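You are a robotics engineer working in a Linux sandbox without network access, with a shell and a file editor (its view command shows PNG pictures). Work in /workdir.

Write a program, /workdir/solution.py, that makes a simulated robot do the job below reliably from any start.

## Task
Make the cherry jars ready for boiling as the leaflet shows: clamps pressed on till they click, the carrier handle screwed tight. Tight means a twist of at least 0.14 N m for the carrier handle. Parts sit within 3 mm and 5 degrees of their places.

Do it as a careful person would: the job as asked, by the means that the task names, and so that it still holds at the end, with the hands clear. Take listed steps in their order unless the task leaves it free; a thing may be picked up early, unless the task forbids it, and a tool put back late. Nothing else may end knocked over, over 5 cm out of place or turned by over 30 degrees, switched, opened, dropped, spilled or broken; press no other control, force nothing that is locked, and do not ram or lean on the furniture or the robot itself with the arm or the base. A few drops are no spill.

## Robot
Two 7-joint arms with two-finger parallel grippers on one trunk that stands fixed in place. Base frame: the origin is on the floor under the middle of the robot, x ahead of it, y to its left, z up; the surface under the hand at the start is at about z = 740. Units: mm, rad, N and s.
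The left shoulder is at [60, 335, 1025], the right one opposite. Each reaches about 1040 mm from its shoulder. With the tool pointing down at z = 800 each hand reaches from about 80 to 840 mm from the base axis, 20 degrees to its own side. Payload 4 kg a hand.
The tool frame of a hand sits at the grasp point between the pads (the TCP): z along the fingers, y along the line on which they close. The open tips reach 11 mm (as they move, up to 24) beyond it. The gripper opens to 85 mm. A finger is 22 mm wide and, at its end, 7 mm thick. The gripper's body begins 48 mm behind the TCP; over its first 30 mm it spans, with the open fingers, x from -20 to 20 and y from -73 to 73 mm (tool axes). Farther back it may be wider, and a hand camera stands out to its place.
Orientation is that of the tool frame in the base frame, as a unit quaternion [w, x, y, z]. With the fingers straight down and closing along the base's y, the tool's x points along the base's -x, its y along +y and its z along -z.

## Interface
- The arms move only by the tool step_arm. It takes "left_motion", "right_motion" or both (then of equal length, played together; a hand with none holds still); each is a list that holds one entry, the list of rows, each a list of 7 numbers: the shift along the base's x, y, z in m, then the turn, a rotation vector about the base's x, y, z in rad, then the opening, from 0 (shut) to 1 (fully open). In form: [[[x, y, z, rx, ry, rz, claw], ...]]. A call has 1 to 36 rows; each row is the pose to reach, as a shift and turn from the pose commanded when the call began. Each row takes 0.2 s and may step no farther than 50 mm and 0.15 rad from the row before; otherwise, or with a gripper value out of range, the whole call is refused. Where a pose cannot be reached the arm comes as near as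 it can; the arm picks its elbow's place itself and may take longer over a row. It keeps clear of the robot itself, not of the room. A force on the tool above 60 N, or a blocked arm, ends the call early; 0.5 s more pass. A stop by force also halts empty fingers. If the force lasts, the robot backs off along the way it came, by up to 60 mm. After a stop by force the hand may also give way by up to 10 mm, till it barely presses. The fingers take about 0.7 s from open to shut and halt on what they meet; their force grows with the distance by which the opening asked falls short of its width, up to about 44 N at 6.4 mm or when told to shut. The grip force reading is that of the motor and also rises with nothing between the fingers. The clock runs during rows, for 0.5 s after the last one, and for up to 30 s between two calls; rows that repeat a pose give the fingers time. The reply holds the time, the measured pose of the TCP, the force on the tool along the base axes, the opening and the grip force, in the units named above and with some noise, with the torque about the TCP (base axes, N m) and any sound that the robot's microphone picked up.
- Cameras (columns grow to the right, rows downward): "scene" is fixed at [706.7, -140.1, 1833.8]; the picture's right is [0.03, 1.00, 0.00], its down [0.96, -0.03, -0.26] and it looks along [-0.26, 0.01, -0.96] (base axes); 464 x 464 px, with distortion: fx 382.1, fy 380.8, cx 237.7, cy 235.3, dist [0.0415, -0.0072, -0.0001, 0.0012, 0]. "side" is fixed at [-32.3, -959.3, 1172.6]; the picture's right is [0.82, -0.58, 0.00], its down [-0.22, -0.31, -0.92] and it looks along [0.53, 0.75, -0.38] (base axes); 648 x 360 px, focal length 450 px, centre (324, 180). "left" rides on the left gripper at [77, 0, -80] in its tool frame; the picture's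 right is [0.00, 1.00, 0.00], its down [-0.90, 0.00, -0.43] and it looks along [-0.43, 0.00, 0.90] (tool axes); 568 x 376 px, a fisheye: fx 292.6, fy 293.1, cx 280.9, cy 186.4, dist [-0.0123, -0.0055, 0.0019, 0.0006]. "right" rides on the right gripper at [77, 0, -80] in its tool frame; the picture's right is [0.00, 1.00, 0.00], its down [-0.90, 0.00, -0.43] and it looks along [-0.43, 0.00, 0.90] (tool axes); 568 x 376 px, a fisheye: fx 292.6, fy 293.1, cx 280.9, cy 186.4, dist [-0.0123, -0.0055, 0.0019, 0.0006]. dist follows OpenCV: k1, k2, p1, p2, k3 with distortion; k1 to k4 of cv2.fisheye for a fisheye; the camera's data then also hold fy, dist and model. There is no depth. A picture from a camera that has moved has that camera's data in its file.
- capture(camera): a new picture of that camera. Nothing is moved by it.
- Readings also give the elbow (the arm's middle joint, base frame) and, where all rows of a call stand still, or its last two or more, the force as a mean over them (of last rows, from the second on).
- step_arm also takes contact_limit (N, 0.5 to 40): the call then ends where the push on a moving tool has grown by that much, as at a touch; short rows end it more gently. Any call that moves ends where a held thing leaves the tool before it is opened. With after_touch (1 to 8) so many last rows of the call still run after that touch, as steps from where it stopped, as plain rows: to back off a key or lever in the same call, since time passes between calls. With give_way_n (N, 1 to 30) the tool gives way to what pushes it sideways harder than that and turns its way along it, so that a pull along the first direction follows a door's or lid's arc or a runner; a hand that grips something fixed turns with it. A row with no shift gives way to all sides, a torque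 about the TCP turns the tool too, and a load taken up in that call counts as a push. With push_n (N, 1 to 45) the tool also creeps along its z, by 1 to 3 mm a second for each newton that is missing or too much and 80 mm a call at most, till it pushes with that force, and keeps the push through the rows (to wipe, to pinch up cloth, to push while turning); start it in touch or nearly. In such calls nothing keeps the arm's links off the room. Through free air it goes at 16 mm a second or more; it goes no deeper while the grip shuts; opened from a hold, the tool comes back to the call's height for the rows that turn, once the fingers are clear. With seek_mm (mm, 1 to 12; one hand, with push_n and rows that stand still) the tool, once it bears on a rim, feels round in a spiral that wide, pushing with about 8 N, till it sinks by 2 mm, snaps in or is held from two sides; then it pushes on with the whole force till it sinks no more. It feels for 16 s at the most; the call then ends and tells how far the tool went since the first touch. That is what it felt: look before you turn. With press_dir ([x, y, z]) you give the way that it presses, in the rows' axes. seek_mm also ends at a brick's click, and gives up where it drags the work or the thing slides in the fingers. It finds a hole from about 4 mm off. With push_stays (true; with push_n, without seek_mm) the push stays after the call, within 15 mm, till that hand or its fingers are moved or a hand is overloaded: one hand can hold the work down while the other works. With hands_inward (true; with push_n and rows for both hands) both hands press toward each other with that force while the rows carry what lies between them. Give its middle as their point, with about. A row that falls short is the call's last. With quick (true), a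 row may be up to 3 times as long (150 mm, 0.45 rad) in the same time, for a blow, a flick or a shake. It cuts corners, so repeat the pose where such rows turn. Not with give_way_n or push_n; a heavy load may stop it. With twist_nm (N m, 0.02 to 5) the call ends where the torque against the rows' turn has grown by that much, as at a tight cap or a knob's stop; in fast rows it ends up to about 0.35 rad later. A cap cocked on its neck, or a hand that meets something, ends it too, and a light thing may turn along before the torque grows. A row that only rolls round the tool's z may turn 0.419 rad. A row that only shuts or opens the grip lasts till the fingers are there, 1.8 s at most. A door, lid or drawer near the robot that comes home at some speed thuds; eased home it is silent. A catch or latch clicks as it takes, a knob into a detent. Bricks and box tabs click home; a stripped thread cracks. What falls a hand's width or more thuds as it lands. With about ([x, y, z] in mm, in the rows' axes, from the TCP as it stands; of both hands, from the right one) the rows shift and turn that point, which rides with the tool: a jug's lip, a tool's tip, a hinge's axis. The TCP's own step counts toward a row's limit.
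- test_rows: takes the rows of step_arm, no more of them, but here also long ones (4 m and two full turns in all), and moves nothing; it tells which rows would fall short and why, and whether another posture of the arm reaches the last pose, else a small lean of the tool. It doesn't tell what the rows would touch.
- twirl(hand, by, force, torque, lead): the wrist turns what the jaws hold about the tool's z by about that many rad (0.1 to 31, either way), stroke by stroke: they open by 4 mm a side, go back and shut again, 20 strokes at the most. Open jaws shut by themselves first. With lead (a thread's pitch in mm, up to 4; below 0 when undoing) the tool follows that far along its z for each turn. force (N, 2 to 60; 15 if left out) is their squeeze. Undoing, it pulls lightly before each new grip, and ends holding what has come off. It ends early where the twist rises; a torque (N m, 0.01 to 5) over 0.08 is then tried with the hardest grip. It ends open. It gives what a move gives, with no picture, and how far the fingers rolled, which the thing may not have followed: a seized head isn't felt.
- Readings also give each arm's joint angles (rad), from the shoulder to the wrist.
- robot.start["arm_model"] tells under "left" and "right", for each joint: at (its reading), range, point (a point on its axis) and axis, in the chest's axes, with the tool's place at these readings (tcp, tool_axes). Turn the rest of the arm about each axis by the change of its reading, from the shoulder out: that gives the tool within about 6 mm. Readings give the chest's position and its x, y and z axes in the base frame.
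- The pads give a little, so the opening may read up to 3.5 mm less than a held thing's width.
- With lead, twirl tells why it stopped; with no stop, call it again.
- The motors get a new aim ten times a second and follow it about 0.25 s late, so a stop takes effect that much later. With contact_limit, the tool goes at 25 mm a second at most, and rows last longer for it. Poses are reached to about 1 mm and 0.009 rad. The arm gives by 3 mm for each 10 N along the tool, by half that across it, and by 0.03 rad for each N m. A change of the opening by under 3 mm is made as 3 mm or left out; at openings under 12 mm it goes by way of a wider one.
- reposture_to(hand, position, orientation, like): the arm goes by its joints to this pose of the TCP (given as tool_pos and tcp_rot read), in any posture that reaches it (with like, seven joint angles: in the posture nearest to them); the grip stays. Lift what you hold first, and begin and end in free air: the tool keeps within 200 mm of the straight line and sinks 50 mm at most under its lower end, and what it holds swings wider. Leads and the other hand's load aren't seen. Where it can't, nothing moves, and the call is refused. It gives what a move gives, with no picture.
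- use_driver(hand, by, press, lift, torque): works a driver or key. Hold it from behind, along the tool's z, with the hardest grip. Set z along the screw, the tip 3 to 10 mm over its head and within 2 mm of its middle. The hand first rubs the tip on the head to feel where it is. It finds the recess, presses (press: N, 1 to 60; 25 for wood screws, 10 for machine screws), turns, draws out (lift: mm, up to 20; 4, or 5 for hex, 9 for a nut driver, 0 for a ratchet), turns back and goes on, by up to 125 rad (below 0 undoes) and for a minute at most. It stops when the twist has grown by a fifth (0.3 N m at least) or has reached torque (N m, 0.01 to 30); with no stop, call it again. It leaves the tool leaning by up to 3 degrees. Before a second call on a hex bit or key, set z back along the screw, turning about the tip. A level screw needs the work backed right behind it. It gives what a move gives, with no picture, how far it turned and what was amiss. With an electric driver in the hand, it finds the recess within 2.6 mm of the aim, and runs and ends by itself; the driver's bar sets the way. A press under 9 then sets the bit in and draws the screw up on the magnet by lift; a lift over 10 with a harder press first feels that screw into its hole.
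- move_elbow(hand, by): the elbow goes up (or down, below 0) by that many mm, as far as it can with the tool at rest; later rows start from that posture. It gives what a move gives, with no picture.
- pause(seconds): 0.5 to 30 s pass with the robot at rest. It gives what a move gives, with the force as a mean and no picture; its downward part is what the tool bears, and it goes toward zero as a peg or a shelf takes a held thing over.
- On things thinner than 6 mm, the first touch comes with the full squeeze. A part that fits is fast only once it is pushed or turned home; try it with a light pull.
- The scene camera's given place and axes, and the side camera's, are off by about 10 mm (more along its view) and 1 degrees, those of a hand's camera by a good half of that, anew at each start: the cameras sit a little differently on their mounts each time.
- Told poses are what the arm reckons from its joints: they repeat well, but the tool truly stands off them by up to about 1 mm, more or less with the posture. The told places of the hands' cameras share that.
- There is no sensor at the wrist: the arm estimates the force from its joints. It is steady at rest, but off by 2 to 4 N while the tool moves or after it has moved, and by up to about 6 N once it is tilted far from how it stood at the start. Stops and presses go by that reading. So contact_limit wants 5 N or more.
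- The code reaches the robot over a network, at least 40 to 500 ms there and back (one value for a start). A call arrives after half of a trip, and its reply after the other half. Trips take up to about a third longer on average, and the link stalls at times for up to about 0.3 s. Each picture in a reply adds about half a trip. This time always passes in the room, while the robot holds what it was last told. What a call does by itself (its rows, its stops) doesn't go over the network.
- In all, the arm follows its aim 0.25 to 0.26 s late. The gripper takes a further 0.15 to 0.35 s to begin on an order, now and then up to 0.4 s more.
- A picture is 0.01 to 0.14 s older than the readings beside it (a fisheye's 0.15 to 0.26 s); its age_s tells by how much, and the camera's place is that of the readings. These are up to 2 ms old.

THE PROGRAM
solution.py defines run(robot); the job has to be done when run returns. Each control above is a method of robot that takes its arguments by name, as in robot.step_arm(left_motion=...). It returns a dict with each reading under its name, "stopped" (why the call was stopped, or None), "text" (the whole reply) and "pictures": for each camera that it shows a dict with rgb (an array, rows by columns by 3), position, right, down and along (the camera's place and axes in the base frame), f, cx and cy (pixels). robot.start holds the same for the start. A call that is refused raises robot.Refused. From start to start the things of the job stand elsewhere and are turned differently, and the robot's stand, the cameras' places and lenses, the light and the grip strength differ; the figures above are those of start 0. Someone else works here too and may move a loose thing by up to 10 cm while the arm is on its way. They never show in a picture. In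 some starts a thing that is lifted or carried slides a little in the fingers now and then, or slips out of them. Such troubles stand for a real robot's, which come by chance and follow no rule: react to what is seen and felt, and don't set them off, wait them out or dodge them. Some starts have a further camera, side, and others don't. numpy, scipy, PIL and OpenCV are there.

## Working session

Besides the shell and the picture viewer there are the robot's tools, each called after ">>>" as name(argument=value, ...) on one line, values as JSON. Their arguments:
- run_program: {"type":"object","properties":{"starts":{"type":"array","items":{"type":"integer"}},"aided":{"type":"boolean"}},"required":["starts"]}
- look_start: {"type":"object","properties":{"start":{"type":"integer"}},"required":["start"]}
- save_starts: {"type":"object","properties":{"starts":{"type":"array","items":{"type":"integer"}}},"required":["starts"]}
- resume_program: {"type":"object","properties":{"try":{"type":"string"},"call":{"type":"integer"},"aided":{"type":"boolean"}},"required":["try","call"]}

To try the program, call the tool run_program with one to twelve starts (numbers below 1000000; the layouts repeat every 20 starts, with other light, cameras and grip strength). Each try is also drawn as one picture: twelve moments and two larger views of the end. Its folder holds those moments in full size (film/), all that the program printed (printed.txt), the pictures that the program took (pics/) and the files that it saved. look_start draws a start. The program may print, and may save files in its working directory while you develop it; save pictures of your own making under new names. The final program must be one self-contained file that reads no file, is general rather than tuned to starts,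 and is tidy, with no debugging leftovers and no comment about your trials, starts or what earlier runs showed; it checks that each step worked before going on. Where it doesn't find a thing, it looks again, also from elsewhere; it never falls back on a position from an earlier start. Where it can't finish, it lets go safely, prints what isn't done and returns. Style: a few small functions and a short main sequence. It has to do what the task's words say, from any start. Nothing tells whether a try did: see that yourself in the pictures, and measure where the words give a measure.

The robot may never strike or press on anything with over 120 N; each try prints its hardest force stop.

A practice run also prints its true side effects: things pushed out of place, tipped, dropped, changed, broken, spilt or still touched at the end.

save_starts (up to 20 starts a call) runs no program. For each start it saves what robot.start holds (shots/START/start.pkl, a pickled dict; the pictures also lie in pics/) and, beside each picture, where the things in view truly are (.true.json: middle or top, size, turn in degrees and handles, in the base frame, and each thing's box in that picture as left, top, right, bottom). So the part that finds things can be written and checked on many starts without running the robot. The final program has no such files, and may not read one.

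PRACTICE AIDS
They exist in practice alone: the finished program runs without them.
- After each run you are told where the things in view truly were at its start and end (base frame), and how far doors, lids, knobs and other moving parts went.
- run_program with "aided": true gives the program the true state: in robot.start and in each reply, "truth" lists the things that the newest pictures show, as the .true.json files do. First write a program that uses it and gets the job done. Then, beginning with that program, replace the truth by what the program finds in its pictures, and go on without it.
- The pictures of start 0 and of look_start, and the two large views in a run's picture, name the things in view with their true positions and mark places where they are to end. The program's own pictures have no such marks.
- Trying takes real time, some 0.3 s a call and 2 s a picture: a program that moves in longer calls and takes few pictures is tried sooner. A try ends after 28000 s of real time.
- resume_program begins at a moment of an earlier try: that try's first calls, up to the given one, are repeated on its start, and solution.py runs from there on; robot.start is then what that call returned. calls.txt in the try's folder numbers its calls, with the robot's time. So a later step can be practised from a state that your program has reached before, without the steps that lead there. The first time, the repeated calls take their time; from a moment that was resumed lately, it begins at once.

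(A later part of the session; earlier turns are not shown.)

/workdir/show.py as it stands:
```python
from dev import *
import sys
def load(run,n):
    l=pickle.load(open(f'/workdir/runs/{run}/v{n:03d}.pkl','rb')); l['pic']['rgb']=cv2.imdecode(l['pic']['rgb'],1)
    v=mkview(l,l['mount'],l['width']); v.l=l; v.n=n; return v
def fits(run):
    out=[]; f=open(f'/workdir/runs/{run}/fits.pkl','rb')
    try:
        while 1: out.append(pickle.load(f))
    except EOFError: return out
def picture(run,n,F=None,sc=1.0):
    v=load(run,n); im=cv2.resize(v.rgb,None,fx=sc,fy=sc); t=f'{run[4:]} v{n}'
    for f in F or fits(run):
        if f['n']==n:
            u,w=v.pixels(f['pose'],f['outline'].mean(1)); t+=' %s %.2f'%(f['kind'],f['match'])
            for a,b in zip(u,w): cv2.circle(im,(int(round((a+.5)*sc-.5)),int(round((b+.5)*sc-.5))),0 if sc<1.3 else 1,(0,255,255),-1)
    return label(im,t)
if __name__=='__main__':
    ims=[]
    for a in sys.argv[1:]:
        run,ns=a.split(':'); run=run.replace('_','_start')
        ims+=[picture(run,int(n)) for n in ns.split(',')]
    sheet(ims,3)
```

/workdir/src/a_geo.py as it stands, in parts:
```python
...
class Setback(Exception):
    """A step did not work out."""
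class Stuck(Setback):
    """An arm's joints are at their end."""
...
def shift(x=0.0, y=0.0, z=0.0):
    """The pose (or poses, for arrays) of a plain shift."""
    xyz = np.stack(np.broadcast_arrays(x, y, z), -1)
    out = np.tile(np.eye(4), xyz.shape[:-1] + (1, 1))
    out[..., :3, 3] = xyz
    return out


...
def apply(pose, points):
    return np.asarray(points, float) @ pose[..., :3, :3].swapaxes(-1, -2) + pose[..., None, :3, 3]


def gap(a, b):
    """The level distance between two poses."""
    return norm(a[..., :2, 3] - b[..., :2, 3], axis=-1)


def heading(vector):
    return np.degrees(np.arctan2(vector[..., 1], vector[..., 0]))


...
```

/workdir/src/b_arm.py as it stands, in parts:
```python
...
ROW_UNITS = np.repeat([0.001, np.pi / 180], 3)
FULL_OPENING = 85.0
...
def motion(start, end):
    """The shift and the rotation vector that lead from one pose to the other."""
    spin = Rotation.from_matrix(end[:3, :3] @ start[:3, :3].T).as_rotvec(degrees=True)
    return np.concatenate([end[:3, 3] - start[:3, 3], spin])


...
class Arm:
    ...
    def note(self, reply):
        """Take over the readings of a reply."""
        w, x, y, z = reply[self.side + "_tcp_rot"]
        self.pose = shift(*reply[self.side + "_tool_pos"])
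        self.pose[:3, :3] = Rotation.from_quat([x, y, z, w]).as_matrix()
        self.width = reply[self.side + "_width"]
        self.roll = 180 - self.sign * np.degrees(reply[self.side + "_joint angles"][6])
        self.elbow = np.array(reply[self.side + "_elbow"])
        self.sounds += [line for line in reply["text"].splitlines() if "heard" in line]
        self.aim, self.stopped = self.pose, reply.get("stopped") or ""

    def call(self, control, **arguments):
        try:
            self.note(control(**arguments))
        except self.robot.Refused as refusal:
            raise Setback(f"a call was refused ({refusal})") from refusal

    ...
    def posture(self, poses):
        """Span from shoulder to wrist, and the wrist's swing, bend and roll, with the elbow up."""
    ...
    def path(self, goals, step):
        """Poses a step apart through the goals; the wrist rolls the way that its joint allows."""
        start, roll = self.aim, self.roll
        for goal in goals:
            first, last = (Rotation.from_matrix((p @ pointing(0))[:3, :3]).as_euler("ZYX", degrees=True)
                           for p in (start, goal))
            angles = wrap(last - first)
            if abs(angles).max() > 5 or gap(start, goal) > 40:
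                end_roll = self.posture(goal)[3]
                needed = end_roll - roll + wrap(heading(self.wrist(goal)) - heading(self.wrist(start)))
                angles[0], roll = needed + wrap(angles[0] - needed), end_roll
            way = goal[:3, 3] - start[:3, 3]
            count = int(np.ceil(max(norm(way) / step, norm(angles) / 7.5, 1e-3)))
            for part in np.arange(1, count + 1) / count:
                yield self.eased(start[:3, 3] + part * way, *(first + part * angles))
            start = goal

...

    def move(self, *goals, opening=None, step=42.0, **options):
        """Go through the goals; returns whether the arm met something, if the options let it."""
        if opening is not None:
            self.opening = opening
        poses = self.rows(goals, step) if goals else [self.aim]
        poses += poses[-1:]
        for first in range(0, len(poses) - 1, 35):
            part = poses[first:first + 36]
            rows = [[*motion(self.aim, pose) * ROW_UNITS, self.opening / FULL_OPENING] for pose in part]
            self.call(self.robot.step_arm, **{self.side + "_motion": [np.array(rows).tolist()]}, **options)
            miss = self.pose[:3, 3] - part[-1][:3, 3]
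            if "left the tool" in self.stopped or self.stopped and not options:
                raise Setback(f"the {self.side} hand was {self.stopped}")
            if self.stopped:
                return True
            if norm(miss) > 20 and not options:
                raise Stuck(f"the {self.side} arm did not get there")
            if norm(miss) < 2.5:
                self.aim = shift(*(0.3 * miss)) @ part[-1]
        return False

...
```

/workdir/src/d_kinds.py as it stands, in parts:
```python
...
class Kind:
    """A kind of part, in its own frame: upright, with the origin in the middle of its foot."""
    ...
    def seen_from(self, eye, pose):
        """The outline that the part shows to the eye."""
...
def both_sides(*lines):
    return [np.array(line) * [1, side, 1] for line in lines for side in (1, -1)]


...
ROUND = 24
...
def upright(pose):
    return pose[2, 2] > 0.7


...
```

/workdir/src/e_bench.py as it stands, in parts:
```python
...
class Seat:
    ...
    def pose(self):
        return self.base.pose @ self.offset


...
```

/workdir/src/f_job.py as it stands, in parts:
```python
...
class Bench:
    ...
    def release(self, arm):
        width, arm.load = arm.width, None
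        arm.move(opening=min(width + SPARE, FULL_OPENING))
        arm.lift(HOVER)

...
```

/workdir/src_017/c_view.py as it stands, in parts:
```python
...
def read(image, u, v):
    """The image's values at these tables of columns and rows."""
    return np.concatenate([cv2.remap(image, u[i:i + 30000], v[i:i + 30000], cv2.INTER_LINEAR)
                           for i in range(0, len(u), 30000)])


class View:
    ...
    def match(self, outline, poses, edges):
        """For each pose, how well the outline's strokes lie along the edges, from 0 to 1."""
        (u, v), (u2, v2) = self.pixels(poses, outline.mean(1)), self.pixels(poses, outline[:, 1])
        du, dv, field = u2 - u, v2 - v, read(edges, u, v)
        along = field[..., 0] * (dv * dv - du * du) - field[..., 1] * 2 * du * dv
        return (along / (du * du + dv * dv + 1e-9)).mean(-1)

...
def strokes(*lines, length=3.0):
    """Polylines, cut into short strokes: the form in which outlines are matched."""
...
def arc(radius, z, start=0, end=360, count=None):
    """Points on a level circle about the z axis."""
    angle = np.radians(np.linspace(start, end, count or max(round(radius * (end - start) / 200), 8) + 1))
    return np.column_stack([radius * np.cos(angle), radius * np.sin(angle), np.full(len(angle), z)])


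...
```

View /workdir/v/a.png

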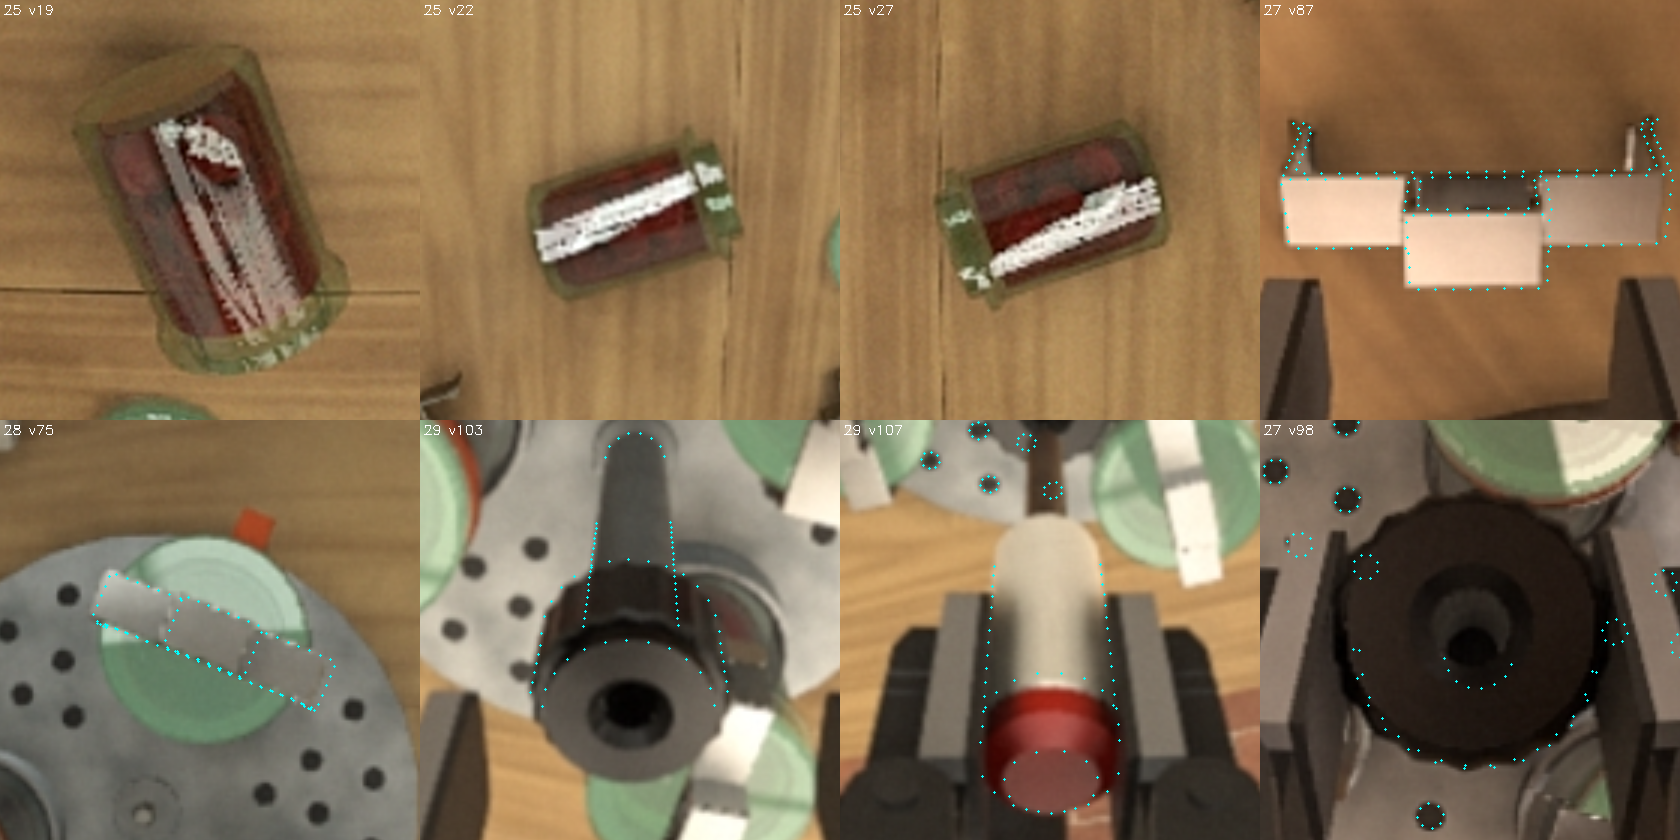

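```bash
cd /workdir
python - <<'E'
def sub(f,a,b):
    s=open(f).read(); assert s.count(a)==1,(f,a,s.count(a)); open(f,'w').write(s.replace(a,b))
f='src/b_arm.py'
s=open(f).read()
i=s.index('    def move(self')
s=s[:i]+'''    def play(self, poses, **options):
        """Send the poses as rows; returns whether the arm met something, if the options let it."""
        rows = [[*motion(self.aim, pose) * ROW_UNITS, self.opening / FULL_OPENING] for pose in poses]
        self.call(self.robot.step_arm, **{self.side + "_motion": [np.array(rows).tolist()]}, **options)
        miss = self.pose[:3, 3] - poses[-1][:3, 3]
        if "left the tool" in self.stopped or self.stopped and not options:
            raise Setback(f"the {self.side} hand was {self.stopped}")
        if self.fell_short and norm(miss) > 3:
            raise Stuck(f"the {self.side} arm did not get there")
        if not self.stopped:
            self.aim = shift(*0.3 * miss * (norm(miss) < 2.5)) @ poses[-1]
        return bool(self.stopped)

    def move(self, *goals, opening=None, step=42.0, **options):
        """Go through the goals and come to rest; returns whether the arm met something."""
        self.opening = self.opening if opening is None else opening
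        poses = self.rows(goals, step) if goals else [self.aim]
        poses += poses[-1:]
        return any(self.play(poses[i:i + 36], **options) for i in range(0, len(poses) - 1, 35))

    def lift(self, by, **options):
        return self.move(shift(z=by) @ self.aim, **options)

    def raise_elbow(self):
        """Keep the elbow over the arm's line, away from the wall and from the trunk."""
        wrist = self.wrist(self.pose)
        aside = (self.elbow - self.shoulder) @ [-wrist[1], wrist[0], 0] / np.hypot(*wrist[:2])
        if abs(aside) > (30 if self.elbow[1] > 345 else 80):
            self.call(self.robot.move_elbow, hand=self.side, by=150)

    def unwind(self, goal):
        """Go to the goal joint by joint, into the usual posture."""
        *_, pose = self.path([goal], 1000)
        _, _, bend, roll = self.posture(pose)
        like = [-self.sign * heading(self.wrist(pose)), 35, 0, 95, 0, bend, self.sign * (180 - roll)]
        self.call(self.robot.reposture_to, hand=self.side, position=pose[:3, 3].tolist(), like=np.radians(like).tolist(),
                  orientation=np.roll(Rotation.from_matrix(pose[:3, :3]).as_quat(), 1).tolist())

    def travel(self, goal, height, opening=None):
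        """Go up to the height, across and down to the goal, minding the posture on the way."""
        self.opening = self.opening if opening is None else opening
        up, across = (shift(z=max(height - pose[2, 3], 0)) @ pose for pose in (self.aim, goal))
        poses, stretch = self.rows([up, across], 42), 4 if self.side == "left" else 18
        try:
            for i in range(0, len(poses), stretch):
                self.raise_elbow()
                self.play(poses[i:i + stretch])
            twisted = self.joints[1] < 0 or abs(self.joints[4]) > 150
        except Stuck:
            twisted = True
        if twisted:
            self.lift(40) if gap(self.pose, across) < 30 else None
            self.unwind(shift(z=60) @ across)
        self.move(goal)
'''
open(f,'w').write(s)
sub(f,'''        self.roll = 180 - self.sign * np.degrees(reply[self.side + "_joint angles"][6])
''','''        self.joints = np.degrees(reply[self.side + "_joint angles"])
''')
sub(f,"start, roll = self.aim, self.roll","start, roll = self.aim, 180 - self.sign * self.joints[6]")
sub(f,'''        self.aim, self.stopped = self.pose, reply.get("stopped") or ""
''','''        self.aim, self.stopped = self.pose, reply.get("stopped") or ""
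        self.fell_short = "out of reach" in reply["text"]
''')
sub(f,'''            self.lift(40) if gap(self.pose, across) < 30 else None
            self.unwind(shift(z=60) @ across)
''','''            with suppress(Stuck):
                self.lift(50)
            self.unwind(shift(z=50) @ across)
''')
E
cat > t15.py <<'E'
from show import *
import re
def items(kind,who,runs,cond=lambda f,v:True):
    for run in runs:
        seen=set()
        for f in fits(run):
            if f['kind']==kind and f['who'] in who and f['n'] not in seen:
                seen.add(f['n']); v=load(run,f['n'])
                if cond(f,v): v.run=run; yield v,f
R=['018_start%d'%i for i in (24,26,27,28,29,30)]
def tune(shape,p,I,spread,rounds=3,rng=1.2):
    poses=[f['pose'] for v,f in I]
    for it in range(rounds):
        fit=[v.fit(shape(v,q,**p),q,spread,q) for (v,f),q in zip(I,poses)]; poses=[f[0] for f in fit]
        print(p,np.percentile([f[1] for f in fit],[0,10,50,100]).round(2),flush=True)
        if it==rounds-1: break
        for k in list(p):
            c=p[k]+np.linspace(-rng,rng,9)
            sc=[sum(v.match(shape(v,q,**{**p,k:x}),q[None],v.edges)[0] for (v,f),q in zip(I,poses)) for x in c]
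            p[k]=round(float(c[np.argmax(sc)]),2)
    return p,fit
def elev(f,v,z=0):
    e=apply(inv(f['pose']),[v.eye])[0]-[0,0,z]; return e[2]/norm(e)
if __name__=='__main__':
    I=list(items('clamp',('look','check'),R,lambda f,v:upright(f['pose']) and f['match']>.3))[::2]
    print(len(I))
    def shape(v,q,a,b,zb,zt,d,leg,foot):
        o=strokes(*[[(x*b,d,zb),(x*a,d,zb),(x*a,-d,zb),(x*b,-d,zb)] for x in (1,-1)],[(b,d,zt),(b,-d,zt),(-b,-d,zt),(-b,d,zt),(b,d,zt)],[(-b,d,zb),(b,d,zb)],
                  *[[(x*leg,d,zb-2),(x*leg,d,5),(x*foot,d,1)] for x in (1,-1)])
        return Kind('c',2,[],o).seen_from(v.eye,q)
    tune(shape,dict(a=32.4,b=10.8,zb=24.3,zt=37,d=7,leg=32.4,foot=35),I,[1.5,1.5,0,0,0,1.5],4)
    I=list(items('handle',('look','check'),R,lambda f,v:upright(f['pose']) and f['match']>.28 and elev(f,v,128)>.6)); print(len(I))
    for v,f in I:
        if f['who']=='check': f['pose']=shift(z=-5)@f['pose']
    def shape(v,q,r,h,k):
        o=strokes(arc(r,128),arc(h,128),arc(k,104,-80,80),*both_sides([(0,9,0),(0,9,50)]),arc(9,0,-90,90))
        return Kind('c',ROUND,[],o).seen_from(v.eye,q)
    tune(shape,dict(r=14.3,h=6.5,k=16.5),I,[1.5,1.5,0,0,0,0],3)
E
OMP_NUM_THREADS=1 python t15.py
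```

```text
27
{'a': 32.4, 'b': 10.8, 'zb': 24.3, 'zt': 37, 'd': 7, 'leg': 32.4, 'foot': 35} [0.43 0.5  0.62 0.68]
{'a': 32.4, 'b': 10.8, 'zb': 24.3, 'zt': 37.0, 'd': 6.7, 'leg': 33.0, 'foot': 33.8} [0.48 0.53 0.66 0.75]
{'a': 32.4, 'b': 10.8, 'zb': 24.3, 'zt': 36.7, 'd': 6.7, 'leg': 33.0, 'foot': 33.8} [0.47 0.54 0.66 0.76]
{'a': 32.4, 'b': 10.8, 'zb': 24.3, 'zt': 36.7, 'd': 6.7, 'leg': 33.0, 'foot': 33.8} [0.47 0.54 0.66 0.76]
7
{'r': 14.3, 'h': 6.5, 'k': 16.5} [0.4  0.41 0.52 0.59]
{'r': 14.0, 'h': 7.1, 'k': 16.2} [0.37 0.46 0.63 0.66]
{'r': 14.0, 'h': 7.1, 'k': 16.2} [0.35 0.46 0.63 0.66]
```

```bash
cd /workdir && ls && cat build.sh && wc -l src/* && cat src/a_geo.py src/b_arm.py
```

```text
__pycache__
base.py
build.sh
cal0.py
calall.py
colstat.py
data.py
datarun.py
debug.py
dev.py
dv.py
fix006.npy
lg.sh
lib0.py
main.py
mont.py
mounts.pkl
mounts2.pkl
o1
o2
pics
runs
shots
show.py
solution.py
src
src_017
start0
t1.py
t10.py
t11.py
t12.py
t13.py
t14.py
t15.py
t2.py
t3.py
t4.py
t5.py
t6.py
t7.py
t8.py
t9.py
v
zoom.py
#!/bin/bash
cd /workdir; cat src/[a-f]_*.py > solution.py; [ "$1" = final ] || cat debug.py >> solution.py; python -m py_compile solution.py && wc -l solution.py
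   83 src/a_geo.py
  195 src/b_arm.py
  127 src/c_view.py
  194 src/d_kinds.py
   80 src/e_bench.py
  321 src/f_job.py
 1000 total
"""Get three cherry jars ready for the boiler, in the leaflet's order.

Jars into the carrier's cups, then rings, lids and clamps onto the jars, then
the handle onto the carrier's stud and the thermometer into the handle.
Poses are 4 x 4 matrices in the base frame; lengths are mm, angles degrees.
"""
from contextlib import suppress
from dataclasses import dataclass, field

import cv2
import numpy as np
from numpy.linalg import inv, norm
from scipy.optimize import least_squares
from scipy.spatial.transform import Rotation

TABLE = 740.0


class Setback(Exception):
    """A step did not work out."""


class Stuck(Setback):
    """An arm's joints are at their end."""


class Lost(Setback):
    """A part is not where it was."""


# ---------------------------------------------------------------- geometry

def shift(x=0.0, y=0.0, z=0.0):
    """The pose (or poses, for arrays) of a plain shift."""
    xyz = np.stack(np.broadcast_arrays(x, y, z), -1)
    out = np.tile(np.eye(4), xyz.shape[:-1] + (1, 1))
    out[..., :3, 3] = xyz
    return out


def turn(axis, degrees):
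    """The pose (or poses, for an array) of a turn about 'x', 'y' or 'z'."""
    angle = np.radians(degrees)
    i, j = {"x": (1, 2), "y": (2, 0), "z": (0, 1)}[axis]
    out = np.tile(np.eye(4), angle.shape + (1, 1))
    out[..., i, i] = out[..., j, j] = np.cos(angle)
    out[..., j, i], out[..., i, j] = np.sin(angle), -np.sin(angle)
    return out


def nudge(six):
    """The pose (or poses) of a shift and a rotation vector, given as six numbers."""
    out = shift(*six.T[:3])
    out[..., :3, :3] = Rotation.from_rotvec(six[..., 3:], degrees=True).as_matrix()
    return out


def every(first, second):
    """All products of two sets of poses."""
    return (first.reshape(-1, 1, 4, 4) @ second.reshape(1, -1, 4, 4)).reshape(-1, 4, 4)


def apply(pose, points):
    return np.asarray(points, float) @ pose[..., :3, :3].swapaxes(-1, -2) + pose[..., None, :3, 3]


def gap(a, b):
    """The level distance between two poses."""
    return norm(a[..., :2, 3] - b[..., :2, 3], axis=-1)


def heading(vector):
    return np.degrees(np.arctan2(vector[..., 1], vector[..., 0]))


def wrap(degrees):
    return (degrees + 180) % 360 - 180


def pointing(yaw, lean=0.0):
    """A tool pointing down, its camera behind it as seen along yaw, leaning to the camera's side."""
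    return turn("z", yaw) @ turn("y", 180 - np.asarray(lean))


# -------------------------------------------------------------------- arms

UPPER_ARM, FOREARM, WRIST_TO_TCP = 420.8, 314.3, 310.0
MOST_BEND = 108.0
RESTS = {"left": (315, 330, 885), "right": (300, -540, 930)}
ROW_UNITS = np.repeat([0.001, np.pi / 180], 3)
FULL_OPENING = 85.0
CAMERA = shift(77, 0, -80)


def tip_reach(width):
    """How far the finger tips stand beyond the TCP at this opening."""
    return np.sqrt(57.0 ** 2 - (width / 2 - 6.3) ** 2) - 33.0


def finger_blocks(width):
    """The corners of the blocks that make up the fingers at this opening, in the tool's frame."""
    tip, half = tip_reach(width), width / 2
    sizes = [(11.5, (half - 0.5, half + 8), (tip - 40, tip)), (11, (half, half + 16), (tip - 40, tip - 9)),
             (18, (0.8 * half, half + 26), (-70, tip - 40)), (38, (0, 40), (-70, -62))]
    return np.array([[(a, side * b, c) for a in (-x, x) for b in ys for c in zs]
                     for x, ys, zs in sizes for side in (1, -1)])


def hand_balls(width):
    """The hand at this opening as balls, in the tool's frame: their centres and their radii."""
    tip, half = tip_reach(width), width / 2
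    finger = [(x, half + 4, tip - 4, 4) for x in (-7, 0, 7)] + [(x, half + 8, tip - 18, 8) for x in (-4, 4)]
    finger += [(0, half + 10, tip - 36, 13), (0, half + 10, tip - 60, 20)]
    body = [(0, 0, -90, 42), (77, 0, -85, 22), (0, 0, -160, 48), (0, 0, -230, 52), (0, 0, -310, 62)]
    balls = np.vstack([finger, np.array(finger) * [1, -1, 1, 1], body])
    return balls[:, :3], balls[:, 3]


def motion(start, end):
    """The shift and the rotation vector that lead from one pose to the other."""
    spin = Rotation.from_matrix(end[:3, :3] @ start[:3, :3].T).as_rotvec(degrees=True)
    return np.concatenate([end[:3, 3] - start[:3, 3], spin])


def level_range(height):
    """How near to the shoulder and how far from it the wrist may be, at this height over it."""
    upright_arm = 58 + np.sqrt(np.maximum(FOREARM ** 2 - (UPPER_ARM - 4 - height) ** 2, 0))
    folded, stretched = (np.sqrt(np.maximum(span ** 2 - height ** 2, 0)) for span in (260, 729))
    return np.maximum(upright_arm, folded), stretched


class Arm:
    def __init__(self, robot, side):
        self.robot, self.side = robot, side
        self.sign = 1 if side == "left" else -1
        self.shoulder = np.array([60.0, 335.0 * self.sign, 1025.0])
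        self.rest = shift(*RESTS[side]) @ pointing(90 * self.sign)
        self.mount, self.aligned, self.load = np.eye(4), False, None
        self.opening, self.sounds = FULL_OPENING, []
        self.note(robot.start)

    def note(self, reply):
        """Take over the readings of a reply."""
        w, x, y, z = reply[self.side + "_tcp_rot"]
        self.pose = shift(*reply[self.side + "_tool_pos"])
        self.pose[:3, :3] = Rotation.from_quat([x, y, z, w]).as_matrix()
        self.width = reply[self.side + "_width"]
        self.joints = np.degrees(reply[self.side + "_joint angles"])
        self.elbow = np.array(reply[self.side + "_elbow"])
        self.sounds += [line for line in reply["text"].splitlines() if "heard" in line]
        self.aim, self.stopped = self.pose, reply.get("stopped") or ""
        self.fell_short = "out of reach" in reply["text"]

    def call(self, control, **arguments):
        try:
            self.note(control(**arguments))
        except self.robot.Refused as refusal:
            raise Setback(f"a call was refused ({refusal})") from refusal

    def wrist(self, poses):
        """The wrist's place, from the shoulder."""
        return poses[..., :3, 3] - WRIST_TO_TCP * poses[..., :3, 2] - self.shoulder

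    def posture(self, poses):
        """Span from shoulder to wrist, and the wrist's swing, bend and roll, with the elbow up."""
        wrist = self.wrist(poses)
        span = norm(wrist, axis=-1)
        fold = (span ** 2 + FOREARM ** 2 - UPPER_ARM ** 2) / (2 * span * FOREARM)
        slope = np.arcsin(wrist[..., 2] / span) - np.arccos(np.clip(fold, -1, 1))
        forearm = turn("z", heading(wrist)) @ turn("y", 90 - np.degrees(slope))
        tool = forearm[..., :3, :3].swapaxes(-1, -2) @ poses[..., :3, :3]
        bend = np.degrees(np.arccos(np.clip(tool[..., 2, 2], -1, 1)))
        roll = np.degrees(np.arctan2(-tool[..., 2, 1], -tool[..., 2, 0])) % 360
        return span, heading(tool[..., 2]), bend, roll

    def strain(self, poses):
        """How awkward these poses are for the arm; infinite where it should not go."""
        span, swing, bend, roll = self.posture(poses)
        wrist = self.wrist(poses)
        level, (nearest, farthest) = norm(wrist[..., :2], axis=-1), level_range(wrist[..., 2])
        x, y, _ = np.moveaxis(wrist + self.shoulder, -1, 0)
        parked = shift(*RESTS["right" if self.side == "left" else "left"])
        own_side = (gap(shift(x, y), parked) > 240) & (gap(poses, parked) > 150) & (x > 210) & (y < 380)
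        fine = (own_side & (level > nearest + 4) & (level < farthest - 4) & (abs(swing) < 115)
                & (bend > 11) & (bend < MOST_BEND - 1) & (abs(roll - 180) < 155))
        cost = np.maximum(span - 670, 0) / 50 + np.maximum(abs(roll - 180) - 125, 0) / 30
        return np.where(fine, cost + np.maximum(32 - bend, 0) / 8, np.inf)

    def eased(self, place, yaw, pitch, bank):
        """The tool's pose, leaning less and moved level as far as the arm's joints call for."""
        share = np.linspace(1, 0, 21)
        tools = shift(*place) @ turn("z", yaw) @ turn("y", share * pitch) @ turn("x", share * bank) @ pointing(0)
        tool = tools[np.argmax(self.posture(tools)[2] < MOST_BEND)]
        wrist = self.wrist(tool)
        level = norm(wrist[:2])
        return shift(*wrist[:2] * (np.clip(level, *level_range(wrist[2])) / level - 1)) @ tool

    def path(self, goals, step):
        """Poses a step apart through the goals; the wrist rolls the way that its joint allows."""
        start, roll = self.aim, 180 - self.sign * self.joints[6]
        for goal in goals:
            first, last = (Rotation.from_matrix((p @ pointing(0))[:3, :3]).as_euler("ZYX", degrees=True)
                           for p in (start, goal))
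            angles = wrap(last - first)
            if abs(angles).max() > 5 or gap(start, goal) > 40:
                end_roll = self.posture(goal)[3]
                needed = end_roll - roll + wrap(heading(self.wrist(goal)) - heading(self.wrist(start)))
                angles[0], roll = needed + wrap(angles[0] - needed), end_roll
            way = goal[:3, 3] - start[:3, 3]
            count = int(np.ceil(max(norm(way) / step, norm(angles) / 7.5, 1e-3)))
            for part in np.arange(1, count + 1) / count:
                yield self.eased(start[:3, 3] + part * way, *(first + part * angles))
            start = goal

    def rows(self, goals, step):
        """The path, filled in where it goes too far for one row."""
        out = [self.aim]
        for pose in self.path(goals, step):
            last, way = out[-1], motion(out[-1], pose)
            count = int(max(norm(way[:3]) / 48, norm(way[3:]) / 8.3)) + 1
            out += [shift(*last[:3, 3]) @ nudge(way * (i + 1) / count) @ shift(*-last[:3, 3]) @ last for i in range(count)]
        return out[1:]

    def play(self, poses, **options):
        """Send the poses as rows; returns whether the arm met something, if the options let it."""
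        rows = [[*motion(self.aim, pose) * ROW_UNITS, self.opening / FULL_OPENING] for pose in poses]
        self.call(self.robot.step_arm, **{self.side + "_motion": [np.array(rows).tolist()]}, **options)
        miss = self.pose[:3, 3] - poses[-1][:3, 3]
        if "left the tool" in self.stopped or self.stopped and not options:
            raise Setback(f"the {self.side} hand was {self.stopped}")
        if self.fell_short and norm(miss) > 3:
            raise Stuck(f"the {self.side} arm did not get there")
        if not self.stopped:
            self.aim = shift(*0.3 * miss * (norm(miss) < 2.5)) @ poses[-1]
        return bool(self.stopped)

    def move(self, *goals, opening=None, step=42.0, **options):
        """Go through the goals and come to rest; returns whether the arm met something."""
        self.opening = self.opening if opening is None else opening
        poses = self.rows(goals, step) if goals else [self.aim]
        poses += poses[-1:]
        return any(self.play(poses[i:i + 36], **options) for i in range(0, len(poses) - 1, 35))

    def lift(self, by, **options):
        return self.move(shift(z=by) @ self.aim, **options)

    def raise_elbow(self):
        """Keep the elbow over the arm's line, away from the wall and from the trunk."""
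        wrist = self.wrist(self.pose)
        aside = (self.elbow - self.shoulder) @ [-wrist[1], wrist[0], 0] / np.hypot(*wrist[:2])
        if abs(aside) > (30 if self.elbow[1] > 345 else 80):
            self.call(self.robot.move_elbow, hand=self.side, by=150)

    def unwind(self, goal):
        """Go to the goal joint by joint, into the usual posture."""
        *_, pose = self.path([goal], 1000)
        _, _, bend, roll = self.posture(pose)
        like = [-self.sign * heading(self.wrist(pose)), 35, 0, 95, 0, bend, self.sign * (180 - roll)]
        self.call(self.robot.reposture_to, hand=self.side, position=pose[:3, 3].tolist(), like=np.radians(like).tolist(),
                  orientation=np.roll(Rotation.from_matrix(pose[:3, :3]).as_quat(), 1).tolist())

    def travel(self, goal, height, opening=None):
        """Go up to the height, across and down to the goal, minding the posture on the way."""
        self.opening = self.opening if opening is None else opening
        up, across = (shift(z=max(height - pose[2, 3], 0)) @ pose for pose in (self.aim, goal))
        poses, stretch = self.rows([up, across], 42), 4 if self.side == "left" else 18
        try:
            for i in range(0, len(poses), stretch):
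                self.raise_elbow()
                self.play(poses[i:i + stretch])
            twisted = self.joints[1] < 0 or abs(self.joints[4]) > 150
        except Stuck:
            twisted = True
        if twisted:
            with suppress(Stuck):
                self.lift(50)
            self.unwind(shift(z=50) @ across)
        self.move(goal)
```

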